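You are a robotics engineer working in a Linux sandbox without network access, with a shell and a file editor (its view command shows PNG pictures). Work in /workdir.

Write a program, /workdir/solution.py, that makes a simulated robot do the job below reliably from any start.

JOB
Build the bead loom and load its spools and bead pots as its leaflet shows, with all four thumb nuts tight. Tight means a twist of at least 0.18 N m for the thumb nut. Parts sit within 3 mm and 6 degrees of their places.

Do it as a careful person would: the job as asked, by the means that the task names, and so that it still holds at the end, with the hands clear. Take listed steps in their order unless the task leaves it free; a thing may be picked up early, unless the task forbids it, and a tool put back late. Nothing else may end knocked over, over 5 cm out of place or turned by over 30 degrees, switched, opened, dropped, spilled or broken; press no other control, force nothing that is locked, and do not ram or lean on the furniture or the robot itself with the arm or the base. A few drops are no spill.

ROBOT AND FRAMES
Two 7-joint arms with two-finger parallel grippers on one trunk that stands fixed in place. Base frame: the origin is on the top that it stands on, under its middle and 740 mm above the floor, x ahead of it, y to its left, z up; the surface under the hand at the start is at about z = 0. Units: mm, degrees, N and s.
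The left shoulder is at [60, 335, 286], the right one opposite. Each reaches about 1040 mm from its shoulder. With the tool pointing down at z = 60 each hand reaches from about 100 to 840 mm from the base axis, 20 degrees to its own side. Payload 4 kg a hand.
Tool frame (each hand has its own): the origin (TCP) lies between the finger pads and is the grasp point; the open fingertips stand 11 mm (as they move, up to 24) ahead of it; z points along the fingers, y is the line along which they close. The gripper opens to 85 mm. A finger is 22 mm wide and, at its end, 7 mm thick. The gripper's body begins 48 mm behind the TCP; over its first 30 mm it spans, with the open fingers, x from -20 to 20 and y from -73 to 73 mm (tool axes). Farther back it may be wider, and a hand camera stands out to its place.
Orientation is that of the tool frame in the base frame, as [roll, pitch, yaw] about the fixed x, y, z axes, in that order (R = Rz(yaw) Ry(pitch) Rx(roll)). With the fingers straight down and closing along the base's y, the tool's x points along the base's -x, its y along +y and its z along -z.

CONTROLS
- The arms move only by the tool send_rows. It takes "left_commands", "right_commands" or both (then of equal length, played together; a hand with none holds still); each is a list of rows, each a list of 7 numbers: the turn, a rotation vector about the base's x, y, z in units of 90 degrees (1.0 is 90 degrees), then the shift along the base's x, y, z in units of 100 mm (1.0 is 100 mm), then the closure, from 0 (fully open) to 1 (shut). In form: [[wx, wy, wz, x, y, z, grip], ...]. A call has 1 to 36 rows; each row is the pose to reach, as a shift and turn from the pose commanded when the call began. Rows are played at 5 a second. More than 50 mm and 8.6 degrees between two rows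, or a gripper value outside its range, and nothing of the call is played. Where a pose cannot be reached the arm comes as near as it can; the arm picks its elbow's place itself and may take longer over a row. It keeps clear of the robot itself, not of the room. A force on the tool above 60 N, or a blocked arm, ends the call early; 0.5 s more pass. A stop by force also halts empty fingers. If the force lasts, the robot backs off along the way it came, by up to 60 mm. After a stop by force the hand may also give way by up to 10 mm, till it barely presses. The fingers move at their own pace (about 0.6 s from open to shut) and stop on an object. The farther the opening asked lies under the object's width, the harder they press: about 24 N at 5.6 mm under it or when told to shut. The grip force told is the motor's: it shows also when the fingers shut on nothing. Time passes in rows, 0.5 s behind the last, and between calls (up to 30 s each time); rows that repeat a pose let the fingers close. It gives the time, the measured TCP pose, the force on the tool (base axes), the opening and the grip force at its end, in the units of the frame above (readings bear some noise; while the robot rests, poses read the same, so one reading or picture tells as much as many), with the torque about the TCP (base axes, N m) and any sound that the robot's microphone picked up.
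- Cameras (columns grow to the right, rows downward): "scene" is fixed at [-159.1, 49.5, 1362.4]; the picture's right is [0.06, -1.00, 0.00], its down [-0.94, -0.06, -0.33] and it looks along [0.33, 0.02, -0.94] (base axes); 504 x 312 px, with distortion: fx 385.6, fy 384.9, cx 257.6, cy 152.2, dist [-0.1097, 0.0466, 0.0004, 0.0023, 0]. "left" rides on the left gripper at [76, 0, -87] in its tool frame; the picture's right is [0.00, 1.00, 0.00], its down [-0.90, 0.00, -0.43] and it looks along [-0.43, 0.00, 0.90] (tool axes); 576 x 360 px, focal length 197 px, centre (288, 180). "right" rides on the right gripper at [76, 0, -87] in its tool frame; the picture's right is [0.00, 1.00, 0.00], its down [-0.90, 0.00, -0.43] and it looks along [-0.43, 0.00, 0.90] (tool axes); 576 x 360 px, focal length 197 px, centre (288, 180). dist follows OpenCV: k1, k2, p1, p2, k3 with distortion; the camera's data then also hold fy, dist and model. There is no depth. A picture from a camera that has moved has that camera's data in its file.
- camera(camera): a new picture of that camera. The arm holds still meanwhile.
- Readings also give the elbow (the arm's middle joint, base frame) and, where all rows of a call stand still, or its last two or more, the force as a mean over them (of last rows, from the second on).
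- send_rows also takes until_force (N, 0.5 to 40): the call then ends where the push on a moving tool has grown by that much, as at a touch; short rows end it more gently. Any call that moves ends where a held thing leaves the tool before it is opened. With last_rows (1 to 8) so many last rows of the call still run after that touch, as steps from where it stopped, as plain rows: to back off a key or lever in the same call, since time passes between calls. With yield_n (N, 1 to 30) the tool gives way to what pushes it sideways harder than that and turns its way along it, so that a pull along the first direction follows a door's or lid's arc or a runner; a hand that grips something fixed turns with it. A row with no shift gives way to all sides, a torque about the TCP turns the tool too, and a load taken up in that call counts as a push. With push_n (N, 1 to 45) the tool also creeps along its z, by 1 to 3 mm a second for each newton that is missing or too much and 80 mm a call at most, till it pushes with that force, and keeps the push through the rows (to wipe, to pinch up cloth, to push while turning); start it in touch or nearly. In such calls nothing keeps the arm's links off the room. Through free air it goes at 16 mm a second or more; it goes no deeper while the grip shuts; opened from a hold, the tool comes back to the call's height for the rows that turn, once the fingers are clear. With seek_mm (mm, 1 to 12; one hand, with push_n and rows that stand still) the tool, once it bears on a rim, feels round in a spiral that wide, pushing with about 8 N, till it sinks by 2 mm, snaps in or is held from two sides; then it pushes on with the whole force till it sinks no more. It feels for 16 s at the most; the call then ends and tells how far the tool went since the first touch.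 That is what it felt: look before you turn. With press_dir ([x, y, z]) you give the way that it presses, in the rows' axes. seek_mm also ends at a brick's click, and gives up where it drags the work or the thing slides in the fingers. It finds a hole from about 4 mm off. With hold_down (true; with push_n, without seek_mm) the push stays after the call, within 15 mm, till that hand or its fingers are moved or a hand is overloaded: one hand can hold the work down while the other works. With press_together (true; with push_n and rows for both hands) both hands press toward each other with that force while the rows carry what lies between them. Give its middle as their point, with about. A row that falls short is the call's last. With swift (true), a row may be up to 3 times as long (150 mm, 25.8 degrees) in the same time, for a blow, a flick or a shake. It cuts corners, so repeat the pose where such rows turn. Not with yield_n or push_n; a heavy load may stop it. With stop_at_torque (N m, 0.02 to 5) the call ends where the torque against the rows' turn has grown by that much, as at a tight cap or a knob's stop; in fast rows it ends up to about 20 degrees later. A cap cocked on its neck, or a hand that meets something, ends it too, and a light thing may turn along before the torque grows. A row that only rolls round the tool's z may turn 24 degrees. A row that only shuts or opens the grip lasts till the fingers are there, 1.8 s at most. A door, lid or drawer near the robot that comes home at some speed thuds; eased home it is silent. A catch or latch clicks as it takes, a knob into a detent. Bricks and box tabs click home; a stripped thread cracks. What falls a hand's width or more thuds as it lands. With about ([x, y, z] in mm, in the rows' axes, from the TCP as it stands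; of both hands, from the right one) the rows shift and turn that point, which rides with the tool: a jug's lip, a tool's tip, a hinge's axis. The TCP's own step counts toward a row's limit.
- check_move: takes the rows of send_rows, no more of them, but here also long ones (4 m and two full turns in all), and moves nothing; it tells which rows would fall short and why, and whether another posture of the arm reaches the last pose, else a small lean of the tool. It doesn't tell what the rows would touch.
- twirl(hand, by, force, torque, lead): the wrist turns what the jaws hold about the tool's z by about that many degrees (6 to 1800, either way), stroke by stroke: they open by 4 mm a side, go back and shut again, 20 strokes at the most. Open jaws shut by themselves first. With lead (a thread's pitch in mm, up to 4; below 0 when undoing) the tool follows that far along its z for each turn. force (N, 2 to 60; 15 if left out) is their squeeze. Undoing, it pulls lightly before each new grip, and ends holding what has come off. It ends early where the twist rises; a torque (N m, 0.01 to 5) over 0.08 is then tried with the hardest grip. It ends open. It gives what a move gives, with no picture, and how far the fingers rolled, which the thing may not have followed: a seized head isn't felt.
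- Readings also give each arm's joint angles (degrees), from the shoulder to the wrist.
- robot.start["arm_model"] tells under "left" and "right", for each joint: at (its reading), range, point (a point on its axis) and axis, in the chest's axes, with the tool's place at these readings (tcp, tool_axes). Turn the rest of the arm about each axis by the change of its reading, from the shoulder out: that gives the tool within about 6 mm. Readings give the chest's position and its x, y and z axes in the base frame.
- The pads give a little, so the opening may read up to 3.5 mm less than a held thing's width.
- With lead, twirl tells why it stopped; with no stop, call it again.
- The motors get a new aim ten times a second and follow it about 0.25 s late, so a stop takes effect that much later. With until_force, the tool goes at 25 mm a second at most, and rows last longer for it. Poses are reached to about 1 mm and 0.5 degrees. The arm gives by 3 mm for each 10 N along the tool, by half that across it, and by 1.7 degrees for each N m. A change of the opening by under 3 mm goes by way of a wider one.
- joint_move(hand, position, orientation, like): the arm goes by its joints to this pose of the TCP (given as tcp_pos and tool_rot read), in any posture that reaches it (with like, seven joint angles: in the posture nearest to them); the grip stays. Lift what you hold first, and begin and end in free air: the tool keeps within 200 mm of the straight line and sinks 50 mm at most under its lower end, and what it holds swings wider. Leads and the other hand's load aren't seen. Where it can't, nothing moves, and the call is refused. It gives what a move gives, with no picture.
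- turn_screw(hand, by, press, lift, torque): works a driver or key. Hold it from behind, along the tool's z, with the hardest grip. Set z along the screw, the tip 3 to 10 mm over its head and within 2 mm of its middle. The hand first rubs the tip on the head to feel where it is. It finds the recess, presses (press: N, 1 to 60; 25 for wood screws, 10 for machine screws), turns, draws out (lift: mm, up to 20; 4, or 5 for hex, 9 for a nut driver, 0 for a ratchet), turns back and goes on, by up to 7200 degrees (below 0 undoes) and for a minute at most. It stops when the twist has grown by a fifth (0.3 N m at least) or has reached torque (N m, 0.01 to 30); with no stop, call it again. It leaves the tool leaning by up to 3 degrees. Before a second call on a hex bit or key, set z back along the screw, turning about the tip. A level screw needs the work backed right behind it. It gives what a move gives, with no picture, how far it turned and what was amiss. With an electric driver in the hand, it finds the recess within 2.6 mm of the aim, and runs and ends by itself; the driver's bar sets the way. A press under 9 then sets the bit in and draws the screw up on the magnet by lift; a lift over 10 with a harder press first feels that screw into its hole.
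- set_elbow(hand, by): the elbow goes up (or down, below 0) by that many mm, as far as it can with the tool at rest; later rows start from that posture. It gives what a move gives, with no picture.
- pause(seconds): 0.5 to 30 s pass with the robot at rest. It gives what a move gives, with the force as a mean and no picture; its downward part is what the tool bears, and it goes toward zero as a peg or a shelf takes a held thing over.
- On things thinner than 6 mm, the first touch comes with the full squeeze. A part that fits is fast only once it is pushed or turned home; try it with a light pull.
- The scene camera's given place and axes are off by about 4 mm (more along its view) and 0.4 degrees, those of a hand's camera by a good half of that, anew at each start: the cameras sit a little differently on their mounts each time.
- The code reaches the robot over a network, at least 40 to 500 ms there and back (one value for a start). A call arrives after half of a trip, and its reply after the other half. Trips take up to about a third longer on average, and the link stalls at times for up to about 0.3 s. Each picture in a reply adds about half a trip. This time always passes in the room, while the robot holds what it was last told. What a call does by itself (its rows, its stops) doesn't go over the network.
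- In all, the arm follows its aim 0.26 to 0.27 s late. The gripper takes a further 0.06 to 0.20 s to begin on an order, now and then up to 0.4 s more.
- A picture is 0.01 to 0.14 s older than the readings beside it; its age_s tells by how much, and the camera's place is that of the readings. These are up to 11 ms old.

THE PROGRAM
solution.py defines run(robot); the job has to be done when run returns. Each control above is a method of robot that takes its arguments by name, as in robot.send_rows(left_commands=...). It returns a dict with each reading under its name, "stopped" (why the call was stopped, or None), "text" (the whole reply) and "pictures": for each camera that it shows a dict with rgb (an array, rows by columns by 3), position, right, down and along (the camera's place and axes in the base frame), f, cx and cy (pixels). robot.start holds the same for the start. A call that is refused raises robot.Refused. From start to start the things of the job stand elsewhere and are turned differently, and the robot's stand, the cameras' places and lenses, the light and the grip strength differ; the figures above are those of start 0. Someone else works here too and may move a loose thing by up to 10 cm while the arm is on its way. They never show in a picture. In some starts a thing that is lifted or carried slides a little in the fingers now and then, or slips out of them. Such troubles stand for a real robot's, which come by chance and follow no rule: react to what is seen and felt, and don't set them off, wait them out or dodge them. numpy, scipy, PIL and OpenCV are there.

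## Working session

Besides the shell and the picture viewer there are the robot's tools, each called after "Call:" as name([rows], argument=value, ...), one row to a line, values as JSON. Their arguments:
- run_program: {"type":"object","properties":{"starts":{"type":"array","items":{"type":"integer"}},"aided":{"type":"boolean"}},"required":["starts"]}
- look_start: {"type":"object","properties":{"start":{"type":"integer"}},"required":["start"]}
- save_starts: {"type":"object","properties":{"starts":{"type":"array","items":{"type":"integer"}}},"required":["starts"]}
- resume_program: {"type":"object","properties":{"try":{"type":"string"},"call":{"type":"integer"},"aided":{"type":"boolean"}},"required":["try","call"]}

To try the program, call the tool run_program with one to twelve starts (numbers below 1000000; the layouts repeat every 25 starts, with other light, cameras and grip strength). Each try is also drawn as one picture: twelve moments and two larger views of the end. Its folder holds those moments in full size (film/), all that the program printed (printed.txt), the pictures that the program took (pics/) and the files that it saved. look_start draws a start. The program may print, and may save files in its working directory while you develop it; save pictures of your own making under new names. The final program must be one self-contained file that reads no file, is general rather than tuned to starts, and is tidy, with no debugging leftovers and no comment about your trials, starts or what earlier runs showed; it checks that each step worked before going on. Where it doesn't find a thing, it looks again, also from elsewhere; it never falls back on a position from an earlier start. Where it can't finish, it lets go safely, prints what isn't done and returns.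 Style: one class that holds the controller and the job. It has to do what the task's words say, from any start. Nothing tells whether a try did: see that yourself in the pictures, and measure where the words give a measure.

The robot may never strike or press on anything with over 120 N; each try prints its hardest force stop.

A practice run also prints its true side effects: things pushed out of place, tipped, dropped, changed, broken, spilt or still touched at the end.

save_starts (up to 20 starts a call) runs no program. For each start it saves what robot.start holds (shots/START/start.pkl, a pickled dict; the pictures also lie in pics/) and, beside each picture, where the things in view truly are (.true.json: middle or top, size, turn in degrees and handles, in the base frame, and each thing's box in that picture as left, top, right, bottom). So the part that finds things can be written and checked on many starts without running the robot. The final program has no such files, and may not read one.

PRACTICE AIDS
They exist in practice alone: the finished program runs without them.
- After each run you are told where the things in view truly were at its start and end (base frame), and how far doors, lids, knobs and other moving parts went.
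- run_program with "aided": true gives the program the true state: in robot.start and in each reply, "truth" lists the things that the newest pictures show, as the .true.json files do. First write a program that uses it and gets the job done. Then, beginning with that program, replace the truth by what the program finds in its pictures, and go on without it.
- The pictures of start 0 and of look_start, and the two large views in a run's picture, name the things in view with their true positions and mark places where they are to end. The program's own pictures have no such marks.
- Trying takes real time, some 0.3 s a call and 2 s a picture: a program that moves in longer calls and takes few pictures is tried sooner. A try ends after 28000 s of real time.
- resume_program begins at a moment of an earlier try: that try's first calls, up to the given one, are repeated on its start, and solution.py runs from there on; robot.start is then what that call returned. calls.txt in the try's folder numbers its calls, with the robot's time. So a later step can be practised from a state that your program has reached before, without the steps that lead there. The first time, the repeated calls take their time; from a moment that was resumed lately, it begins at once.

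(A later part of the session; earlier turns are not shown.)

```bash
cd /workdir; cat src/g_grip.py src/m_class.py
```

```text
# ---------------------------------------------------------------- grips

STEEPEST = 64                           # the most that the hand leans from straight down
MARGINS = (1.5, 3, 5, 8)                # room beside the hand
MARGIN_COSTS = np.array([np.inf, 5, 2, 0.5, 0])
RELIEF_REACH = 230

# How the open hand may stand to its grip: (wider than the part by, off its middle by, leaning by, turned by).
SQUARELY = [(extra, 0, 0, 0) for extra in (17, 11, 7)]
ASKEW = [(extra, aside, lean, turn) for extra, aside in ((17, 0), (11, 0), (5, 0), (28, 0), (26, 8), (26, -8), (42, 16), (42, -16))
         for lean in (0, 10, -10, 20, -20) for turn in (0, 20, -20)]


@cache
def grips_of(kind):
    """The ways to hold a part: the tool's pose in the part's frame, the point held (in the tool's),
    the part's width there, how unsure the hold is, and whether it is exact enough for seating the part."""
    model, found = SHAPES[kind], []
    sites = [(site, min(rank, 1), True) for rank, site in enumerate(model.grips)] + [(site, 3, False) for site in model.lifts]
    for (point, axis, width, depth), rank, exact in sites:
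        angles = [0] if model.round and axis[2] else range(0, 360, 15)
        sides = [1] if model.round and not axis[2] else [1, -1]
        offsets = [(aside, deep, (aside != 0) + (deep < depth)) for aside in (0, -7, 7) for deep in {depth, min(depth, 4)}]
        for angle, side, (aside, deep, cost) in product(angles, sides, offsets + [(-9, 2, 6), (9, 2, 6)]):
            ahead = pose(turn=axis * angle)[:3, :3] @ np.roll(axis, 1)
            tool, held = pose(point), np.array([aside, 0, fingertip(width) - deep])
            tool[:3, :3] = np.c_[np.cross(side * axis, ahead), side * axis, ahead]
            tool = tool @ pose(-held)
            if box_distance(hand_boxes(width, width), carry(inverse(tool), model.cloud)).min() > -0.6:
                found.append(SimpleNamespace(tool=tool, held=held, width=width, cost=rank + cost, exact=exact))
    return found


def awkwardness(tools):
    """What it costs to come at a part with these tool poses: the hand's lean, and the slope along which it closes."""
    lean = np.degrees(np.arccos(np.clip(-tools[..., 2, 2], -1, 1)))
    slope = np.degrees(np.arcsin(np.clip(np.abs(tools[..., 2, 1]), 0, 1)))
    return np.where((lean < STEEPEST) & (slope < 35), (lean / 20) ** 2 + (slope / 9) ** 2, np.inf)


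def lowest(tools, points):
    return (tools[..., 2, :3] @ points.T).min(-1) + tools[..., 2, 3]


def relief(middle, items, discs=(), walls=(np.inf, np.inf)):
    """How high the hand has to stay round a place, mm by mm, for each of the margins."""
    low = np.floor(middle[:2]) - RELIEF_REACH
    heights = np.zeros((2 * RELIEF_REACH,) * 2, np.float32)
    for x, y, z, radius in sorted(discs, key=lambda disc: disc[2] + disc[3]):
        cv2.circle(heights, (int(y - low[1]), int(x - low[0])), int(round(radius)), float(z + radius), -1)
    for item in items:
        cloud = cloud_of(item)[:, :2] - low
        (i0, j0), (i1, j1) = np.clip([cloud.min(0) - 1, cloud.max(0) + 2], 0, len(heights)).astype(int)
        if i0 < i1 and j0 < j1:
            eye = np.array([*middle[:2], 1e7])
            spots = grid(low[0] + np.arange(i0, i1) + 0.5, low[1] + np.arange(j0, j1) + 0.5, [0])
            tops = eye[2] * (1 - depth_of(item, eye, spots - eye).min(0))
            heights[i0:i1, j0:j1] = np.maximum(heights[i0:i1, j0:j1], tops.reshape(i1 - i0, j1 - j0))
    i, j = np.clip(walls - low, 0, len(heights)).astype(int)
    heights[i:] = heights[:, j:] = 1e4
    brushes = [(np.hypot(*np.mgrid[-8:9, -8:9]) <= margin).astype(np.uint8) for margin in MARGINS]
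    return SimpleNamespace(low=low, maps=np.stack([cv2.dilate(heights, brush) + 2 for brush in brushes], -1))


def margins_kept(ground, tools, points):
    """For each tool pose, how many of the margins the hand's points keep as they come straight down to it."""
    kept = np.full(len(tools), len(MARGINS))
    for some in (points[::23], points[::5], points):
        for batch in np.array_split(np.flatnonzero(kept), len(some) * np.count_nonzero(kept) // 400000 + 1):
            x, y, z = np.moveaxis(carry(tools[batch], some), -1, 0)
            i, j = (np.clip(v - start, 0, len(ground.maps) - 1).astype(int) for v, start in zip((x, y), ground.low))
            kept[batch] = (z[..., None] > ground.maps[i, j]).all(1).sum(1)
    return kept


class LoomBuilder:
    """The controller and the job."""

    def __init__(self, robot):
        self.robot = robot
        self.reply = robot.start
        self.arms = {hand: self.describe_arm(hand) for hand in ('left', 'right')}
        self.stand = stand_balls(self.arms.values())
        self.corner = None          # the green mat's far left corner
        self.base = None            # the loom's base
        self.things = []            # all that has been found: the base, the rack and the parts
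        self.leaflets = []
        self.clutter = np.zeros((0, 4))
        self.views = []             # the pictures of the first look round
        self.failures = []          # the arms and tool poses with which something went wrong

    # ------------------------------------------------------------ readings and plain moves

    def describe_arm(self, hand):
        model = self.robot.start['arm_model'][hand]
        arm = SimpleNamespace(hand=hand, chest=np.array(self.reply['chest position'], float), mount=MOUNT,
                              calibrated=False, tint=np.array([4.75, -0.03, 0.18]), parked=False, closure=0.0, held=None,
                              **{key: np.array(model[key], float)
                                 for key in ('at', 'range', 'point', 'axis', 'tcp', 'tool_axes')})
        arm.axis /= norm(arm.axis)[:, None]
        arm.aim = self.tool(arm)
        return arm

    def other(self, arm):
        return self.arms['right' if arm.hand == 'left' else 'left']

    def tool(self, arm):
        m = pose(self.reply[arm.hand + '_tcp_pos'])
        m[:3, :3] = Rotation.from_euler('xyz', self.reply[arm.hand + '_tool_rot'], degrees=True).as_matrix()
        return m

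    def joints(self, arm):
        return np.array(self.reply[arm.hand + '_joint angles'], float)

    def gap(self, arm):
        return float(np.clip(self.reply[arm.hand + '_finger_gap'], 0, 85))

    def rows_to(self, arm, target, step):
        turn, shift = turn_between(arm.aim, target), target[:3, 3] - arm.aim[:3, 3]
        count = int(np.clip(np.ceil(max(norm(shift) / step, norm(turn) / 5)), 1, 34))
        return {arm.hand + '_commands': [[*map(float, min(i / count, 1) * np.r_[turn / 90, shift / 100]), arm.closure]
                                         for i in range(1, count + 2)]}

    def can_slide(self, arm, target):
        return 'fall short' not in self.robot.check_move(**self.rows_to(arm, target, 25))['text']

    def slide(self, arm, target, step=25.0, **guard):
        """Moves the tool on a straight line. Returns whether it got there."""
        self.reply = self.robot.send_rows(**self.rows_to(arm, target, step), **guard)
        reached = not self.reply['stopped'] and norm(self.tool(arm)[:3, 3] - target[:3, 3]) < 5
        arm.aim = target if reached else self.tool(arm)
        return reached

    def creep(self, arm, target, force=5):
        """Slides slowly, and stops at a touch."""
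        return self.slide(arm, target, step=5, until_force=force)

    def settle(self, arm, target, tolerance=0.6):
        """Takes out what the joints' friction has left between the tool and its target."""
        for _ in range(3):
            miss = target[:3, 3] - self.tool(arm)[:3, 3]
            if norm(miss * (1, 1, 0.7)) < tolerance:
                break
            if not self.creep(arm, pose(0.7 * miss) @ arm.aim):
                break
        arm.aim = pose(target[:3, 3] - arm.aim[:3, 3]) @ arm.aim

    def rise(self, arm):
        """Lifts the hand, and what it holds, straight up to where it can travel."""
        for _ in range(2):
            height = TRAVEL - lowest(self.tool(arm), corners(self.carried_boxes(arm)))
            if height < 10 or self.slide(arm, raised(arm.aim, height)):
                break

    def set_gap(self, arm, gap):
        arm.closure = float(np.clip(1 - gap / 85, 0, 1))
        self.reply = self.robot.send_rows(**{arm.hand + '_commands': [[0.0] * 6 + [arm.closure]] * 2})
        if self.reply['stopped']:
            arm.aim = self.tool(arm)

    # ------------------------------------------------------------ keeping clear

    def obstacles(self, but=None):
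        """Balls for all that stands on the table, and for the leaflets."""
        return np.vstack([balls(cloud_of(t), 0.3) for t in self.things if t is not but]
                         + [balls(cloud_of(t), 3) for t in self.leaflets] + [self.clutter])

    def wall_room(self, points):
        return (self.corner + WALLS - points[..., :2]).min(-1)

    def hand_room(self, tools, boxes, obstacles):
        """How far the hand stays from the walls, the stand and the obstacles at each tool pose."""
        outline = carry(tools, corners(boxes))
        room = self.wall_room(outline).min(1) - 3
        low, high = outline.min(1), outline.max(1)
        obstacles = np.vstack([obstacles, self.stand + (0, 0, 0, 4)])
        reach = obstacles[:, 3:] + 15
        obstacles = obstacles[((obstacles[:, :3] > low.min(0) - reach) & (obstacles[:, :3] < high.max(0) + reach)).all(1)]
        reach = obstacles[:, 3:] + 15
        for i in np.flatnonzero(room > 0):
            near = obstacles[((obstacles[:, :3] > low[i] - reach) & (obstacles[:, :3] < high[i] + reach)).all(1)]
            local = (near[:, :3] - tools[i, :3, 3]) @ tools[i, :3, :3]
            room[i] = (box_distance(boxes, local) - near[:, 3]).min(initial=min(room[i], 15))
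        return room

    def arm_room(self, arm, joints, obstacles, other_joints):
        """How far the arm's links stay from everything else, for each row of joint angles."""
        links = arm_balls(arm, joints)
        room = (self.wall_room(links) - links[..., 3]).min(1)
        room = np.minimum(room, (links[..., 2] - links[..., 3]).min(1) - 15)
        own = norm(self.stand[:, :2] - (arm.chest + arm.point[0])[:2]) < 1
        other = self.other(arm)
        other_hand = carry(forward(other, other_joints)[0][0], grid((-30, 50), [0], (-110, -50)).tolist() + [(0, 0, 0)])
        shunned = self.stand + np.outer(np.abs(self.stand[:, 1]) > 100, (0, 0, 0, 11))
        robot = np.vstack([shunned[~own], arm_balls(other, other_joints)[0], balls(other_hand, 65)])
        for group, which in ((robot, links), (self.stand[own], links[:, 12:])):
            gaps = norm(which[:, :, None, :3] - group[:, :3]) - which[:, :, None, 3] - group[:, 3]
            room = np.minimum(room, gaps.min((1, 2)) - 15)
        low = links[..., 2] - links[..., 3] < obstacles[:, 2].max() + 20
        if low.any():
            gaps = np.full(low.shape, np.inf)
            gaps[low] = KDTree(obstacles[:, :3]).query(links[low][:, :3], distance_upper_bound=90)[0] - links[low][:, 3]
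            room = np.minimum(room, gaps.min(1) - 3)
        return room

    def carried_boxes(self, arm):
        """The hand as it is now, with what it holds."""
        boxes = hand_boxes(self.gap(arm), self.gap(arm))
        if arm.held is None:
            return boxes
        cloud = carry(arm.held.grip, SHAPES[arm.held.kind].cloud)
        cloud[:, 1] = np.abs(cloud[:, 1])
        return np.vstack([boxes, [[(cloud[:, 0].min(), 0, cloud[:, 2].min()), cloud.max(0)]]])

    def way_is_clear(self, arm, a, b, obstacles):
        """Whether the arm can go straight from the joint angles a to b."""
        joints = np.linspace(a, b, int(np.abs(b - a).max() / 4) + 3)
        tools = forward(arm, joints)[0]
        path = tools[:, :3, 3]
        line = np.linspace(path[0], path[-1], 30)
        if norm(path[:, None] - line).min(1).max() > 170 or path[:, 2].min() < line[:, 2].min() - 35:
            return False
        boxes = self.carried_boxes(arm)
        room = np.minimum(self.hand_room(tools, boxes, obstacles),
                          self.arm_room(arm, joints, obstacles, self.joints(self.other(arm))))
        room = np.minimum(room, carry(tools, corners(boxes))[..., 2].min(1) - 90)
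        progress = np.linspace(0, 1, len(room)) * np.abs(b - a).max()
        wanted = np.minimum(np.minimum(room[0] + progress / 4, room[-1] + progress[::-1] / 4), 12)
        return bool((room >= wanted - 1).all())

    def find_way(self, arm, goal):
        """Joint angles to pass on the way to the goal's, the goal's included; None if there is no way."""
        obstacles, start = self.obstacles(arm.held), self.joints(arm)
        if self.way_is_clear(arm, start, goal, obstacles):
            return [goal]
        ends = forward(arm, [start, goal])[0]
        stops = [solve_joints(arm, raised(ends, height), near=[start, goal]) for height in (70, 160)]
        stops = [q for joints, reached in stops for q in joints[reached]]
        turn = (start[6] + goal[6]) / 2
        headings = [(heading, turn) for heading in span(*sorted((start[0], goal[0])), 50)]
        for heading, turn in {*headings, (start[0], start[6]), (goal[0], goal[6]), (0, turn), (45, turn), (-45, turn)}:
            stops += [np.array([heading, lean, 0, elbow, 0, wrist, turn]) for lean, elbow, wrist in HIGH_POSTURES]
        stops = np.array(stops)
        tools = forward(arm, stops)[0]
        roomy = np.minimum(self.hand_room(tools, self.carried_boxes(arm), obstacles),
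                           self.arm_room(arm, stops, obstacles, self.joints(self.other(arm)))) > 3
        nodes = np.vstack([start, goal, stops[roomy]])
        cost = 50 + np.abs(nodes[:, None] - nodes).max(2)
        cost[0, 1] = cost[1, 0] = np.inf
        cost[np.abs(nodes[:, None, 0] - nodes[:, 0]) > 110] = np.inf
        tried = set()
        for _ in range(80):
            before = dijkstra(cost, indices=1, return_predecessors=True)[1]
            if before[0] < 0:
                break
            way = [0]
            while way[-1] != 1:
                way.append(before[way[-1]])
            for i, j in zip(way, way[1:]):
                if (i, j) not in tried and not self.way_is_clear(arm, nodes[i], nodes[j], obstacles):
                    cost[i, j] = cost[j, i] = np.inf
                    break
                tried.add((i, j))
            else:
                return list(nodes[way[1:]])
        return None

    def travel(self, arm, joints, target=None):
        """Takes the arm through free air to these joint angles, and its tool to the target. Returns whether it got there."""
        way = self.find_way(arm, joints)
        if way is None:
            return False
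        tools = list(forward(arm, way)[0])
        if target is not None:
            tools[-1] = target
        for stop, tool in zip(way, tools):
            try:
                self.reply = self.robot.joint_move(
                    hand=arm.hand, position=tool[:3, 3].tolist(), like=stop.tolist(),
                    orientation=Rotation.from_matrix(tool[:3, :3]).as_euler('xyz', degrees=True).tolist())
            except self.robot.Refused:
                return False
            arm.parked = False
            if self.reply['stopped'] or norm(self.tool(arm)[:3, 3] - tool[:3, 3]) > 5:
                arm.aim = self.tool(arm)
                return False
            arm.aim = tool
        return True

    def parked_joints(self, arm):
        return np.array([*PARKED, np.clip(self.joints(arm)[6], -150, 150)], float)

    def park(self, arm):
        """Stands the arm up, out of the other's way."""
        if not arm.parked:
            arm.parked = self.travel(arm, self.parked_joints(arm))
        return arm.parked

    def go(self, arm, joints, target):
        return self.park(self.other(arm)) and self.travel(arm, joints, target)

    # ------------------------------------------------------------ looking

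    def make_view(self, arm, picture):
        tool = self.tool(arm)
        axes = np.array([picture['right'], picture['down'], picture['along']]).T
        tool[:3, :3] = Rotation.from_matrix(axes @ MOUNT[:3, :3].T).as_matrix()
        view = SimpleNamespace(arm=arm, tool=tool, gap=self.gap(arm), rgb=sharpened(picture['rgb']))
        self.aim_view(view)
        return view

    def aim_view(self, view):
        """Sets the view's camera pose from what is known of its mount."""
        view.camera = view.tool @ view.arm.mount
        screen = hand_screen(view.arm.mount, view.gap, 2 if view.arm.calibrated else 8)
        view.screen = screened(screen, view.camera, self.stand)

    def snap(self, arm):
        return self.make_view(arm, self.robot.camera(camera=arm.hand)['pictures'][arm.hand])

    def find_room(self):
        """Finds the mat, and with it the walls and the leaflets."""
        self.views = [self.make_view(arm, self.robot.start['pictures'][hand]) for hand, arm in self.arms.items()]
        self.corner = find_mat(self.views)
        for hand in ('left', 'right', 'left'):
            if self.corner is None:
                arm = self.arms[hand]
                self.slide(arm, raised(arm.aim, 60), until_force=8)
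                self.views.append(self.snap(arm))
                self.corner = find_mat(self.views)
        if self.corner is not None:
            self.leaflets = [t for leaflet in LEAFLETS for t in self.leaflet_places(leaflet, [-20], (-60, 60))]
        return self.corner is not None

    def leaflet_places(self, leaflet, xs, ys):
        return [thing('leaflet', pose((*self.corner + shift, 0)) @ leaflet) for shift in grid(xs, ys)]

    def table_cells(self, step, widen=0):
        """Points over the part of the table where the kit may lie."""
        x, y = self.corner
        cells = grid(span(x - 570, x + 90 + widen, step), span(y - 700 - 2 * widen, y + 15, step), [15])
        hidden = (norm(cells[:, None, :2] - self.stand[:, :2]) < self.stand[:, 3]).any(1)
        for leaflet in LEAFLETS:
            hidden |= (cells[:, 0] > x - 5) & (np.abs(cells[:, 1] - y - leaflet[1, 3]) < 220)
        return cells[~hidden]

    def look_over(self, cells, times, arms, known=(), most=14, height=195):
        """Takes pictures until each cell has been seen from so many places, the known views included."""
        low, high = cells.min(0) - 100, cells.max(0) + 100
        tools = np.array([pose((x, y, height), (0, 0, yaw)) @ pitch(tilt) @ DOWN
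                          for x, y in grid(span(low[0], high[0], 85), span(low[1], high[1], 85))
                          for yaw in (0, 90, 180, 270) for tilt in (0, -25)])
        obstacles = self.obstacles()
        tools = tools[self.hand_room(tools, hand_boxes(85, 85), obstacles) > 12]
        screen = hand_screen(MOUNT, 85, 6)
        blockers = np.vstack([self.stand[::2], obstacles[obstacles[:, 2] > 45][::25] + (0, 0, 0, 12)])

        def worth(camera):
            _, _, clear = sighted(SimpleNamespace(camera=camera, screen=screen), cells)
            rays, to_blockers = cells - camera[:3, 3], blockers[:, :3] - camera[:3, 3]
            length = norm(rays)
            ahead = rays / length[:, None] @ to_blockers.T
            blocked = (ahead < length[:, None] - 20) & (norm(to_blockers) ** 2 - ahead ** 2 < blockers[:, 3] ** 2)
            return (clear & ~blocked.any(1)) * np.clip((500 - length) / 130, 0, 1)

        options = []
        for arm in arms:
            joints, reached = solve_joints(arm, tools)
            reached &= np.abs(joints[:, 0]) < 110
            reached[reached] = self.arm_room(arm, joints[reached], obstacles, self.parked_joints(self.other(arm))) > 12
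            options += [(arm, q, tool, worth(tool @ MOUNT)) for q, tool in zip(joints[reached], tools[reached])]
        views = list(known)
        for _ in range(most):
            lacking = np.maximum(times - sum(worth(v.camera) for v in views), np.zeros(len(cells)))
            options = [o for o in options if all(norm((o[2] @ MOUNT - v.camera)[:3, 3]) > 70 for v in views)]
            gains = np.array([np.minimum(gain, lacking) @ lacking / times for _, _, _, gain in options])
            if gains.max(initial=0) < 0.004 * len(cells):
                break
            effort = [500 + np.abs(q - self.joints(arm)).max() + 300 * arm.parked for arm, q, _, _ in options]
            arm, q, tool, _ = options.pop(np.argmax(gains / effort))
            if self.go(arm, q, tool):
                if self.gap(arm) < 80 and arm.held is None:
                    self.set_gap(arm, 85)
                views.append(self.snap(arm))
        return views[len(known):]
```

```bash
cd /workdir; cat src/p_plan.py
```

```text
    # ------------------------------------------------------------ planning

    def site(self, item, poses, own=False):
        """The surroundings of a part that is to lie in one of these like poses; with own, it lies there now."""
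        middle = middle_of(thing(item.kind, poses[0]))
        others = [t for t in self.things if t is not item] + self.leaflets
        discs = np.vstack([self.stand + (0, 0, 0, 3), self.clutter])
        discs[np.flatnonzero(np.abs(self.stand[:, 1]) > 100), 3] = COLUMN
        return SimpleNamespace(kind=item.kind, poses=poses, obstacles=self.obstacles(item), known={},
                               ground=relief(middle, others, discs, self.corner + WALLS),
                               own=relief(middle, [item]) if own else None)

    def ways_down(self, site, grip, arms, stances=SQUARELY, sweep=0):
        """For each arm that can, the handiest way to come straight down on the part, or with it.
        With sweep, the hand must have room to roll on clockwise by that angle."""
        square = site.poses[np.isfinite(awkwardness(site.poses @ grip.tool))]
        found = []
        for extra in {stance[0] for stance in stances}:
            skews = np.array([stance[1:] for stance in stances if stance[0] == extra], float)
            shifts = np.array([pose(grip.held, (lean, 0, turn)) @ pose(aside * Y - grip.held) for aside, lean, turn in skews])
            tools = (square[:, None] @ grip.tool @ shifts).reshape(-1, 4, 4)
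            gap = min(grip.width + extra, 85)
            cost = awkwardness(tools) + np.resize(np.abs(skews) @ (1 / 4, 1 / 10, 1 / 10), len(tools))
            checks = [(site.ground, hand_points(grip.width, gap), roll) for roll in (span(-30, sweep + 30, 30) if sweep else [0])]
            kept = np.where(np.isfinite(cost), len(MARGINS), 0)
            for ground, points, roll in checks + [(site.own, hand_points(gap, gap), 0)] * (site.own is not None):
                kept[kept > 0] = np.minimum(kept[kept > 0], margins_kept(ground, tools[kept > 0] @ spin(roll), points))
            cost += MARGIN_COSTS[kept] + max(17 - extra, 0) / 10
            found += [(cost[i], tools[i], gap) for i in np.flatnonzero(kept)]
        best = {}
        for cost, tool, gap in sorted(found, key=lambda option: option[0]):
            best.setdefault(tuple(np.round(tool[:3, :2].ravel() * 6)), (cost, tool, gap))
        if not best:
            return {}
        cost, tools, gap = (np.repeat(column, 3, 0) for column in zip(*islice(best.values(), 30)))
        floor = lowest(tools, hand_points(grip.width, grip.width)[::3])
        tops = raised(tools, TRAVEL - np.minimum(floor, lowest(site.poses[0], SHAPES[site.kind].cloud)))
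        clear = self.hand_room(tops, hand_boxes(grip.width, gap.max()), self.stand[:0]) > -4
        swivel, ways = np.resize([0, -30, 30], len(tools)), {}
        for arm in arms:
            low, reached = solve_joints(arm, tools, swivel)
            if sweep:
                ends = low[:, 6:] + np.array([0, sweep]) * np.sign(arm.axis[6] @ arm.tool_axes[2])
                reached &= np.abs(ends).max(1) < arm.range[6, 1] - 45
            good = np.flatnonzero(reached & clear)
            if len(good):
                high, reached = solve_joints(arm, tops[good], near=low[good])
                room = reached * np.minimum(*(self.arm_room(arm, joints, site.obstacles, self.parked_joints(self.other(arm)))
                                              for joints in (low[good], high)))
                total = (cost[good] + np.abs(swivel[good]) / 25 + np.maximum(15 - room, 0) ** 2 / 40 + 0.4 * arm.parked
                         + np.abs(high - self.joints(arm)).max(1) / 300 + self.misgivings(arm, tools[good])
                         + sweep / 100 * (low[good, 3] < 60))
                k = np.argmin(np.where(room > 0, total, np.inf))
                if room[k] > 0:
                    i = good[k]
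                    ways[arm.hand] = SimpleNamespace(arm=arm, cost=total[k], tool=tools[i], top=tops[i], joints=high[k],
                                                     gap=gap[i], floor=floor[i])
        return ways

    def misgivings(self, arm, tools):
        """A cost for tool poses like those with which something went wrong before."""
        return sum(5 * ((norm(tools[:, :3, 3] - tool[:3, 3]) < 25) & (norm(turn_between(tool, tools)) < 40))
                   for failed, tool in self.failures if failed is arm)

    def seat_target(self, place):
        poses = variants(place.kind, self.base.pose @ raised(place.seat, THREAD * (place.kind == 'nut')))
        return SimpleNamespace(kind=place.kind, place=place, poses=poses[np.abs(poses[:, 2, 1]) < 0.01], cost=0)

    def table_targets(self, item):
        """Free places on the table to set a part down, in each way that it can lie, to take it anew."""
        model, targets = SHAPES[item.kind], []
        cells = self.table_cells(20)
        cells = cells[(np.abs(cells[:, :2] - self.corner + (220, 330)) < (180, 270)).all(1)]
        obstacles = np.vstack([self.obstacles(item), self.stand])
        room = KDTree(obstacles[obstacles[:, 2] < 100, :2]).query(cells[:, :2])[0]
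        room = np.minimum(room, norm(cells[:, None, :2] - self.stand[:, :2]).min(1) - 110) - model.radius
        remote = norm(cells[:, :2] - self.corner + (200, 400))
        for _ in range(3):
            spot = cells[np.argmax((room > 8) * (100 + np.minimum(room, 65) - remote / 20))] * (1, 1, 0)
            if room.max() <= 8:
                break
            room[norm(cells - spot) < 100] = 0
            for rest, drop in product(model.rests, (0, 3)):
                turn = min(tilt_from(model.rests[0], rest @ flip) for flip in model.flips)
                alike = model.flips + [flip @ spin(180) for flip in model.flips if model.round and abs(rest[2, 2]) < 0.99]
                poses = np.array([pose(spot + drop * Z, (0, 0, yaw)) @ rest @ flip for yaw in range(0, 360, 15) for flip in alike])
                targets.append(SimpleNamespace(kind=item.kind, place=None, poses=poses,
                                               cost=8 * (1 + item.moves) + 2 * (turn / 40) ** 2 + 2 * drop))
        return targets

    def cheapest(self, pairs, best=None):
        """The cheapest plan to take an item to a target, of these pairs; or the given one if none is better."""
        options, sites = [], {}
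        for item, target in pairs:
            grips, lying = grips_of(item.kind), variants(item.kind, item.pose)
            tools = np.array([grip.tool for grip in grips])
            least = target.cost + sum(awkwardness(poses[:, None] @ tools).min(0) for poses in (lying, target.poses))
            options += [(grip.cost + bound, item, lying, target, grip) for grip, bound in zip(grips, least)
                        if bound < np.inf and (grip.exact or not target.place)]

        def ways(owner, item, poses, grip, stances):
            if id(owner) not in sites:
                sites[id(owner)] = self.site(item, poses, own=owner is item)
            site, key = sites[id(owner)], (id(grip), id(stances))
            if key not in site.known:
                site.known[key] = self.ways_down(site, grip, self.ready_arms(), stances)
            return site.known[key]

        for bound, item, lying, target, grip in sorted(options, key=lambda option: option[0]):
            if best and bound > 0.85 * best.cost - 0.7:
                break
            for hand, take in ways(item, item, lying, grip, SQUARELY if target.place else ASKEW).items():
                if best is None or grip.cost + target.cost + take.cost < best.cost:
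                    put = ways(target, item, target.poses, grip, SQUARELY).get(hand)
                    cost = grip.cost + target.cost + take.cost + put.cost if put else np.inf
                    if cost < (best.cost if best else np.inf):
                        best = SimpleNamespace(cost=cost, item=item, grip=grip, take=take, put=put, target=target)
        return best

    def in_the_way(self, target):
        """The loose parts that lie where the target's part has to come down."""
        cloud = carry(target.poses[0], SHAPES[target.kind].cloud)
        footprint, found = KDTree(cloud[:, :2]), []
        for item in self.loose():
            points = cloud_of(item)
            if footprint.query(points[points[:, 2] > cloud[:, 2].min(), :2])[0].min(initial=np.inf) < 3:
                found.append(item)
        return found

    def plan(self, places):
        """How to go on filling the places: straight away, by way of the table, or by first moving a part aside."""
        targets = [self.seat_target(place) for place in places]
        blockers = [self.in_the_way(target) for target in targets]
        items = [item for item in self.loose() if any(item.kind == target.kind for target in targets)]
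        best = self.cheapest([(item, target) for item in items for target, parts in zip(targets, blockers)
                              if item.kind == target.kind and all(part is item for part in parts)])
        if best is None or best.cost > 11:
            best = self.cheapest([(item, target) for item in items for target in self.table_targets(item)], best)
        if best is None and items:
            wanted = np.array([middle_of(item) for item in items] + [target.poses[0][:3, 3] for target in targets])
            near = [t for t in self.loose() if t.moves == 0 and norm(wanted - middle_of(t)).min() < 60 + SHAPES[t.kind].radius]
            best = self.cheapest([(item, target) for item in near for target in self.table_targets(item)])
        return best
```

```bash
cd /workdir; cat src/r_job.py; cat dev/job_tail.py
```

```text
    # ------------------------------------------------------------ handling parts

    def come_over(self, way):
        """Takes the hand over the way's tool pose. Returns whether it can go down from there."""
        arm = way.arm
        if self.go(arm, way.joints, way.top) and self.can_slide(arm, way.tool):
            return True
        self.failures.append((arm, way.tool))
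        return False

    def back_out(self, way, item):
        """Leaves a part that couldn't be taken, and looks at its surroundings anew."""
        self.failures.append((way.arm, way.tool))
        self.rise(way.arm)
        self.search(self.cells_round(middle_of(item), 110))

    def pick_up(self, item, grip, way):
        """Takes hold of a loose part and lifts it. Returns whether the hand has it."""
        arm = way.arm
        if not self.come_over(way):
            return False
        self.set_gap(arm, way.gap)
        if not self.creep(arm, raised(way.tool, max(70 - way.floor, 45))):
            self.back_out(way, item)
            return False
        seen = judged(item, [self.snap(arm)], self.things)
        held_point = carry(inverse(item.pose) @ way.tool, [grip.held])
        strayed = norm(carry(seen.pose, held_point) - carry(item.pose, held_point))[0]
        if (seen.score < GLIMPSED or strayed > 2) and item.misses < 1:
            item.misses += 1
            self.rise(arm)
            self.search(self.cells_round(middle_of(item), 130 if seen.score < GLIMPSED else 50))
            return False
        item.misses = 0
        if not self.creep(arm, raised(way.tool, 4)):
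            self.back_out(way, item)
            return False
        self.settle(arm, raised(way.tool, 4), 0.9)
        self.creep(arm, way.tool)
        self.set_gap(arm, 0)
        if not -4 < self.gap(arm) - grip.width < 2:
            self.set_gap(arm, way.gap)
            self.back_out(way, item)
            return False
        miss = carry(inverse(self.tool(arm)) @ way.tool, [grip.held])[0] - grip.held
        item.grip, item.width = pose(miss * (1, 0, 1)) @ inverse(grip.tool), self.gap(arm)
        arm.held = item
        if not self.creep(arm, raised(arm.aim, 20), force=15) and self.gap(arm) > 2:
            arm.held = None
            self.set_gap(arm, way.gap)
            self.back_out(way, item)
            return False
        self.rise(arm)
        return self.still_holds(arm)

    def still_holds(self, arm):
        """Whether the hand still has its part. One that has slipped out is looked for."""
        if arm.held and self.gap(arm) < 2:
            item, point = arm.held, self.tool(arm)[:3, 3]
            arm.held = None
            self.forget(item)
            self.rise(arm)
            self.find_again(item.kind, point)
        return arm.held is not None

    def insert(self, arm, place, seat):
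        """Lowers the held part into its seat on the base, by sight and by touch. Returns whether it went in.
        A part that has slid in the fingers stops higher, so it counts as in only once it is well past the mouth."""
        item = arm.held

        def tool_at(height):
            return raised(self.base.pose @ seat @ inverse(item.grip), height)

        def height():
            return self.tool(arm)[2, 3] - tool_at(0)[2, 3]

        for _ in range(2):
            self.creep(arm, tool_at(place.depth + 22))
            if not self.still_holds(arm):
                return False
            item.pose = self.tool(arm) @ item.grip
            self.sight_base([self.snap(arm)], search=False)
            if self.creep(arm, tool_at(place.depth + 18)):
                self.settle(arm, tool_at(place.depth + 18))
                if self.creep(arm, tool_at(place.depth + 2.5), force=4):
                    self.settle(arm, tool_at(place.depth + 2.5))
                    self.creep(arm, tool_at(-3), force=6)
            if height() > place.depth - 3 and self.gap(arm) > 2:
                self.reply = self.robot.send_rows(**self.rows_to(arm, arm.aim, 5), push_n=8, seek_mm=5, press_dir=[0, 0, -1])
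                arm.aim = self.tool(arm)
            if 2.5 < height() < place.depth - 3 and self.gap(arm) > 2:
                self.creep(arm, raised(arm.aim, -2 - height()), force=10)
            if height() < place.depth - 3 and self.gap(arm) > 2:
                return True
            self.slide(arm, raised(arm.aim, place.depth + 22 - height()), step=10)
        return False

    def let_go(self, way):
        """Opens the hand and draws it up. Returns a view of what it has left."""
        arm = way.arm
        arm.held.pose, arm.held = self.tool(arm) @ arm.held.grip, None
        self.set_gap(arm, way.gap)
        self.creep(arm, raised(arm.aim, 45), force=10)
        view = self.snap(arm)
        self.rise(arm)
        return view

    def seat_part(self, arm, grip, place):
        """Puts the held part in its place. The hand still holds it if that couldn't be done."""
        item = arm.held
        for _ in range(4):
            way = self.ways_down(self.site(item, self.seat_target(place).poses), grip, [arm]).get(arm.hand)
            if way is None:
                return
            seat, before = inverse(self.base.pose) @ way.tool @ inverse(grip.tool), self.base.pose
            arrived = self.come_over(way)
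            if not self.still_holds(arm) or abs(self.gap(arm) - item.width) > 3:
                return
            if arrived:
                item.pose = self.tool(arm) @ item.grip
                if self.sight_base([self.snap(arm)]) and norm(carry(self.base.pose - before, seat[None, :3, 3]))[0] < 8:
                    break
        else:
            return
        if not self.still_holds(arm) or not self.insert(arm, place, self.on_pin(place, seat)):
            self.failures.append((arm, way.tool))
            self.rise(arm)
            return
        view = self.let_go(way)
        self.sight_base([view], search=False)
        item.pose = self.base.pose @ seat
        seen = judged(item, [view], self.things)
        if seen.score > GLIMPSED and self.sits_in(seen, place):
            item.pose, item.place = seen.pose, place
        else:
            self.search(self.cells_round(middle_of(item), 70))

    def on_pin(self, place, seat):
        """A spool's seat, moved to where its pin was seen to stand."""
        for pin in self.things:
            if pin.kind == 'pin' and pin.place and norm((pin.place.seat - place.seat)[:2, 3]) < 1:
                return pose(0.7 * (inverse(self.base.pose) @ pin.pose - place.seat)[:3, 3] * (1, 1, 0)) @ seat
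        return seat

    def sits_in(self, item, place):
        """Whether a part is in this place; a nut may still have to be run down."""
        poses = variants(place.kind, self.base.pose @ place.seat)
        miss = (carry(item.pose, [SHAPES[item.kind].middle]) - carry(poses[0], [SHAPES[item.kind].middle]))[0]
        if item.kind == 'nut' and not item.tight:
            miss[2] -= np.clip(miss[2], 0, THREAD)
        if SHAPES[item.kind].round:
            turn = np.degrees(np.arccos(np.clip(poses[:, :3, 2] @ item.pose[:3, 2], -1, 1)))
        else:
            turn = norm(turn_between(poses, item.pose))
        return item.kind == place.kind and norm(miss) < 2.5 and turn.min() < 5.5

    def set_down(self, arm, grip, target=None):
        """Sets the held part down on the table: at the target, or else at any free place."""
        item = arm.held
        item.moves += 1
        for target in [target] * bool(target) + sorted(self.table_targets(item), key=lambda t: t.cost):
            way = self.ways_down(self.site(item, target.poses), grip, [arm]).get(arm.hand)
            arrived = way and self.come_over(way)
            if not self.still_holds(arm):
                return
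            if arrived:
                self.creep(arm, raised(way.tool, 4), force=3)
                if not self.reply['stopped']:
                    self.creep(arm, raised(way.tool, -1), force=3)
                if self.still_holds(arm):
                    self.let_go(way)
                    self.search(self.cells_round(middle_of(item), 50))
                return

    def carry_out(self, plan):
        arm = plan.take.arm
        if self.pick_up(plan.item, plan.grip, plan.take):
            if plan.target.place:
                self.seat_part(arm, plan.grip, plan.target.place)
            if self.still_holds(arm):
                self.set_down(arm, plan.grip, None if plan.target.place else plan.target)

    def come_round(self, nut):
        """Sets the open fingers round a nut on its stud, the wrist wound back. Returns the way, with how far the wrist can roll."""
        grip = SimpleNamespace(tool=pose((0, 0, 33.6 - THREAD)) @ DOWN, held=np.zeros(3), width=25.7)
        for _ in range(5):
            site, before = self.site(nut, self.seat_target(nut.place).poses), self.base.pose
            for sweep in (225, 135, 45):
                ways = self.ways_down(site, grip, self.ready_arms(), [(13, 0, 0, 0)], sweep)
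                if ways:
                    break
            else:
                break
            way = min(ways.values(), key=lambda w: w.cost)
            arm, way.sweep = way.arm, sweep
            if not self.come_over(way):
                continue
            self.set_gap(arm, way.gap)
            if self.sight_base([self.snap(arm)]) and norm(carry(self.base.pose - before, nut.place.seat[None, :3, 3]))[0] < 8:
                way.tool = self.base.pose @ inverse(before) @ way.tool
                if self.creep(arm, way.tool):
                    self.settle(arm, way.tool)
                    return way
                self.failures.append((arm, way.tool))
                self.rise(arm)
        return None

    def roll(self, arm, gap, angle, **guard):
        """Sets the gap, then rolls the hand clockwise by the angle. Returns how far it went."""
        arm.closure, before = float(1 - gap / 85), self.joints(arm)[6]
        turns = np.linspace(0, angle, int(abs(angle) / 23) + 2)
        rows = [[*map(float, arm.aim[:3, 2] * turn / 90), 0.0, 0.0, 0.0, arm.closure] for turn in turns]
        self.reply = self.robot.send_rows(**{arm.hand + '_commands': rows}, **guard)
        arm.aim = self.tool(arm) if self.reply['stopped'] else arm.aim @ spin(angle)
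        return abs(self.joints(arm)[6] - before) if self.reply['stopped'] else angle

    def wind_back(self, way):
        """Opens the fingers and rolls the hand back to where it came round the nut."""
        arm = way.arm
        angle = (turn_between(way.tool, arm.aim) @ way.tool[:3, 2] + 45) % 360 - 45
        self.roll(arm, way.gap, -angle)
        if not self.reply['stopped'] and norm((self.tool(arm) - way.tool)[:3, 3]) > 1.2:
            self.settle(arm, way.tool, 0.9)
        return not self.reply['stopped']

    def tighten(self, nut):
        """Runs a nut down its stud, briskly at first, and goes on until the twist stays at what counts as tight."""
        way = self.come_round(nut)
        if way is None:
            return
        arm, brisk, stops = way.arm, True, 0
        for _ in range(3 * RUN_DOWN // way.sweep):
            if brisk and nut.turned + way.sweep <= RUN_DOWN:
                nut.turned += self.roll(arm, 0, way.sweep, stop_at_torque=TWIST / 2)
                brisk = not self.reply['stopped']
            else:
                self.reply = self.robot.twirl(hand=arm.hand, by=way.sweep - 20, force=15, torque=TWIST)
                arm.aim, rolled = self.tool(arm), self.reply['fingers rolled']
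                nut.turned += rolled
                stops = stops + 1 if 'twist' in (self.reply['stopped'] or '') else 0
                nut.tight = stops > 1 and rolled < 30
            if nut.tight or not self.wind_back(way):
                break
        self.set_gap(arm, way.gap)
        self.creep(arm, raised(arm.aim, 20), force=10)
        self.rise(arm)
        nut.pose = self.base.pose @ raised(nut.place.seat, max(THREAD - nut.turned / 340, 0))

    # ------------------------------------------------------------ the job

    def open_places(self, step):
        """The step's places that are still empty. A part that is found sitting in one counts as put there."""
        for place in step:
            for item in self.loose():
                if self.empty([place]) and self.sits_in(item, place):
                    item.place = place
        return self.empty(step)

    def slack_nuts(self):
        return [t for t in self.things if t.kind == 'nut' and t.place and not t.tight]

    def do_step(self, step):
        """Fills the places of one of the leaflet's steps. Returns whether all are filled."""
        for _ in range(6 + 4 * len(step)):
            places = self.open_places(step)
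            for nut in self.slack_nuts():
                self.tighten(nut)
            if not places or any(arm.held for arm in self.arms.values()):
                break
            plan = self.plan(places)
            if plan:
                self.carry_out(plan)
            elif not self.find_again(places[0].kind, middle_of(self.base)):
                break
        return not self.open_places(step) and not self.slack_nuts()

    def build(self):
        """Does the job as far as it can be done, and returns what is left."""
        if not self.find_room() or not self.find_kit():
            return ["the loom's base wasn't found"]
        self.views = []
        all(self.do_step(step) for step in STEPS)
        return ([f'a {place.kind} is not in its place' for step in STEPS for place in self.open_places(step)]
                + ['a thumb nut is not tight' for _ in self.slack_nuts()])

    def finish(self):
        """Lets go of anything still held, close above whatever is under it, and stands the arms up."""
        for arm in self.arms.values():
            if arm.held:
                self.creep(arm, raised(arm.aim, 1 - lowest(self.tool(arm), corners(self.carried_boxes(arm)))), force=3)
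                self.set_gap(arm, arm.held.width + 12)
                arm.held = None
            if self.corner is not None:
                self.rise(arm)
                self.park(arm)


def run(robot):
    import pickle, time, traceback, resource, json, os
    np.set_printoptions(precision=1, suppress=True, linewidth=200)
    log, lines, t0 = [], [], time.time()
    R = lambda v, n=1: np.round(np.asarray(v, float), n).tolist()
    PLACES = [p for step in STEPS for p in step]
    def say(*a):
        lines.append(f"{b.reply['clock']:.0f} " + ' '.join(str(x) for x in a)); open('trace.txt', 'a').write(lines[-1] + '\n')
    def desc(t): return f"{t.kind}{R(middle_of(t),0)}t{tilt_from(SHAPES[t.kind].rests[0], t.pose):.0f}"
    def state():
        return dict(clock=b.reply['clock'], corner=b.corner, leaflets=b.leaflets, clutter=b.clutter, arm_model=start['arm_model'], reply={k: v for k, v in b.reply.items() if k not in ('pictures', 'truth')},
                    things=[dict(vars(t), place=[p is t.place for p in PLACES].index(True) if t.place else None) for t in b.things], failures=[(a.hand, t) for a, t in b.failures],
                    arms={h: {k: getattr(a, k) for k in ('mount', 'tint', 'calibrated', 'parked', 'closure', 'aim')} for h, a in b.arms.items()})
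    class B(LoomBuilder):
        def snap(self, arm):
            o = self.robot.camera(camera=arm.hand); p = dict(o['pictures'][arm.hand]); view = self.make_view(arm, p)
            p['rgb'] = cv2.imencode('.png', p['rgb'])[1]
            pickle.dump(dict(hand=arm.hand, pic=p, why=traceback.extract_stack()[-2].name, clock=self.reply['clock'], mount=arm.mount, tint=arm.tint, corner=self.corner, arm_model=start['arm_model'],
                            last={k: v for k, v in self.reply.items() if k not in ('pictures', 'truth', 'text')}, truth=o.get('truth'),
                            things=[dict(kind=t.kind, pose=t.pose, seated=bool(t.place), held=t is arm.held, grip=getattr(t, 'grip', None)) for t in self.things]), open('views.pkl', 'ab'))
            log.append(0); view.n = len(log) - 1
            if arm.held and o.get('truth'):
                m = middle_of(thing(arm.held.kind, view.tool @ arm.held.grip)); d = min((np.array(t['centre']) - m for t in o['truth']), key=norm)
                if 2.5 < norm(d) < 30: say('  TRUE SLIDE', view.n, R(d))
            return view
        def find_room(self): return True if saved else super().find_room()
        def find_kit(self):
            if saved: return True
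            r = super().find_kit(); say('kit', r, self.corner, len(self.views), dict(self.lacking()), [a.hand for a in self.ready_arms()], f'cpu {time.process_time():.0f} wall {time.time()-t0:.0f}'); return r
        def plan(self, places):
            pickle.dump(state(), open('states.pkl', 'ab'))
            t = time.process_time(); p = super().plan(places); tl = lambda T: np.degrees(np.arccos(min(1, -T[2, 2])))
            say('PLAN', places[0].kind + ' NONE' if p is None else f"{desc(p.item)} {p.take.arm.hand} c{p.cost:.0f}=g{p.grip.cost}+{p.take.cost:.0f}+{p.put.cost:.0f} t{tl(p.take.tool):.0f}/{tl(p.put.tool):.0f} gap{p.take.gap:.0f} {'seat' + str(R(p.target.place.seat[:2,3],0)) if p.target.place else 'STAGE'}", f'{time.process_time()-t:.0f}s w{time.time()-t0:.0f}'); return p
        def slide(self, arm, target, step=25.0, **g):
            r = super().slide(arm, target, step, **g); who = [f.name for f in traceback.extract_stack()[-4:-1] if f.name not in ('creep', 'slide')][-1]; miss = (self.tool(arm) - target)[:3, 3]
            if not r and not (who == 'insert' and 1 < miss[2] < 4.2 and 'changed' in (self.reply['stopped'] or '')): say('  slide', who, (self.reply['stopped'] or '').split(': ', 1)[-1][:30], 'miss', R(miss), 'F', self.reply[arm.hand + '_wrist_force'], 'gap', self.gap(arm))
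            return r
        def travel(self, arm, joints, target=None):
            r = super().travel(arm, joints, target)
            if not r: say('  TRAVEL FAILED', arm.hand, R(self.joints(arm), 0), R(joints, 0), (self.reply['stopped'] or '')[:80], 'way', self.find_way(arm, joints) is not None)
            return r
        def can_slide(self, arm, target):
            r = super().can_slide(arm, target)
            if not r: say('  CANNOT SLIDE', self.robot.check_move(**self.rows_to(arm, target, 25))['text'][:200])
            return r
        def pick_up(self, item, grip, way):
            r = super().pick_up(item, grip, way)
            if not r: say('  PICK FAILED')
            return r
        def still_holds(self, arm):
            if arm.held and self.gap(arm) < 2: say('  DROPPED', arm.held.kind, 'at', R(self.tool(arm)[:3, 3], 0), 'had gap', arm.held.width, 'in', traceback.extract_stack()[-2].name)
            return super().still_holds(arm)
        def sight_base(self, views, search=True):
            p = self.base.pose; r = super().sight_base(views, search)
            if (search and not r) or norm((self.base.pose - p)[:3, 3]) > 1.2: say('  base', r, R((self.base.pose - p)[:2, 3]), R(turn_between(p, self.base.pose)[2], 2))
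            return r
        def search(self, cells, *a, **k):
            before = {id(t): (t, desc(t), middle_of(t)) for t in self.things}; n = len(log); r = super().search(cells, *a, **k); after = {id(t): (t, desc(t)) for t in self.things}
            say('  SEARCH', R(cells.mean(0)[:2], 0) if len(cells) else None, len(cells), f'views {n}-{len(log)-1}', 'gone', [d for i, (t, d, _) in before.items() if i not in after], 'new', [d + f' {t.score:.2f}' for i, (t, d) in after.items() if i not in before],
                'moved', [before[i][1] + '>' + d for i, (t, d) in after.items() if i in before and norm(before[i][2] - middle_of(t)) > 1.5 and not t.place and t is not self.base]); return r
        def insert(self, arm, place, seat):
            r = super().insert(arm, place, seat)
            if not r: say('  INSERT FAILED')
            return r
        def roll(self, arm, gap, angle, **g):
            r = super().roll(arm, gap, angle, **g)
            if self.reply['stopped'] or (gap == 0 and self.rolls % 4 == 0): say('  roll', arm.hand, R(angle, 0), R(r, 0), (self.reply['stopped'] or '')[:90], R(self.tool(arm)[:3, 3]), R(self.joints(arm), 0), 'F', self.reply[arm.hand + '_wrist_force'], 'T', self.reply[arm.hand + '_wrist_torque'][2], 'gap', self.gap(arm))
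            self.rolls += gap == 0
            return r
        def tighten(self, nut):
            pickle.dump(state(), open('states.pkl', 'ab')); self.rolls = 0
            super().tighten(nut); say('  tight' if nut.tight else '  NOT TIGHT', nut.turned)
    plain_judged = judged
    def traced(item, views, *a, **k):
        r = plain_judged(item, views, *a, **k); who = traceback.extract_stack()[-2].name
        if who in ('pick_up', 'seat_part', 'inspect') or (who == 'sight_base' and r.score < 0.4 and r.seen > 150):
            d = middle_of(r) - middle_of(item)
            if r.score < 0.5 or norm(d) > 1.3 or who != 'pick_up': say('  seen', who, getattr(views[0], 'n', None), f'{r.score:.2f}={r.support:.2f}x{r.colour:.2f} n{r.seen}', R(d[:2]), R(turn_between(item.pose, r.pose)[2]))
        return r
    globals()['judged'] = traced
    saved, start = None, robot.start
    if start['clock'] > 1:
        f, states = open(open('/workdir/dev/resume.txt').read().strip() + '/states.pkl', 'rb'), []
        while f.peek(): states.append(pickle.load(f))
        saved = min(states, key=lambda s: abs(s['clock'] - start['clock'])); start = {**saved['reply'], **start, 'arm_model': saved['arm_model']}
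    class Spy:
        def __getattr__(s, name): return start if name == 'start' else getattr(robot, name)
        def twirl(s, **k):
            o = robot.twirl(**k); h = k['hand']; say('  twirl', k['by'], o['fingers rolled'], o['strokes'], (o['stopped'] or '')[:40], 'to', o[h + '_tcp_pos'], R(o[h + '_joint angles'], 0), 'from q7', R(b.reply[h + '_joint angles'][6], 0)); return o
        def send_rows(s, **k):
            o = robot.send_rows(**k)
            if 'seek_mm' in k: say('  SEEK', (o['stopped'] or '')[:100], [l[-30:] for l in o['text'].split('\n') if 'first touch' in l])
            return o
    b = B(Spy())
    if saved:
        b.corner, b.leaflets, b.clutter = saved['corner'], saved['leaflets'], saved['clutter']
        b.things = [SimpleNamespace(**dict(t, place=None if t['place'] is None else PLACES[t['place']])) for t in saved['things']]; b.base = b.things[0]
        for h, a in b.arms.items(): vars(a).update(saved['arms'][h])
        say('resumed', saved['clock'])
    try:
        left = b.build()
        b.finish()
        print('LEFT', left); say('LEFT', left)
    except Exception:
        print(traceback.format_exc()[-900:]); say(traceback.format_exc())
    pickle.dump(state(), open('states.pkl', 'ab'))
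    print(f'cpu {time.process_time():.0f} wall {time.time()-t0:.0f} rss {resource.getrusage(0).ru_maxrss//1024}', dict(Counter(w for l in lines for w in ('TRAVEL FAILED', 'PICK FAILED', 'INSERT FAILED', 'SEARCH', 'STAGE', 'SEEK', 'TRUE SLIDE', 'DROPPED', 'CANNOT') if w in l)))
```

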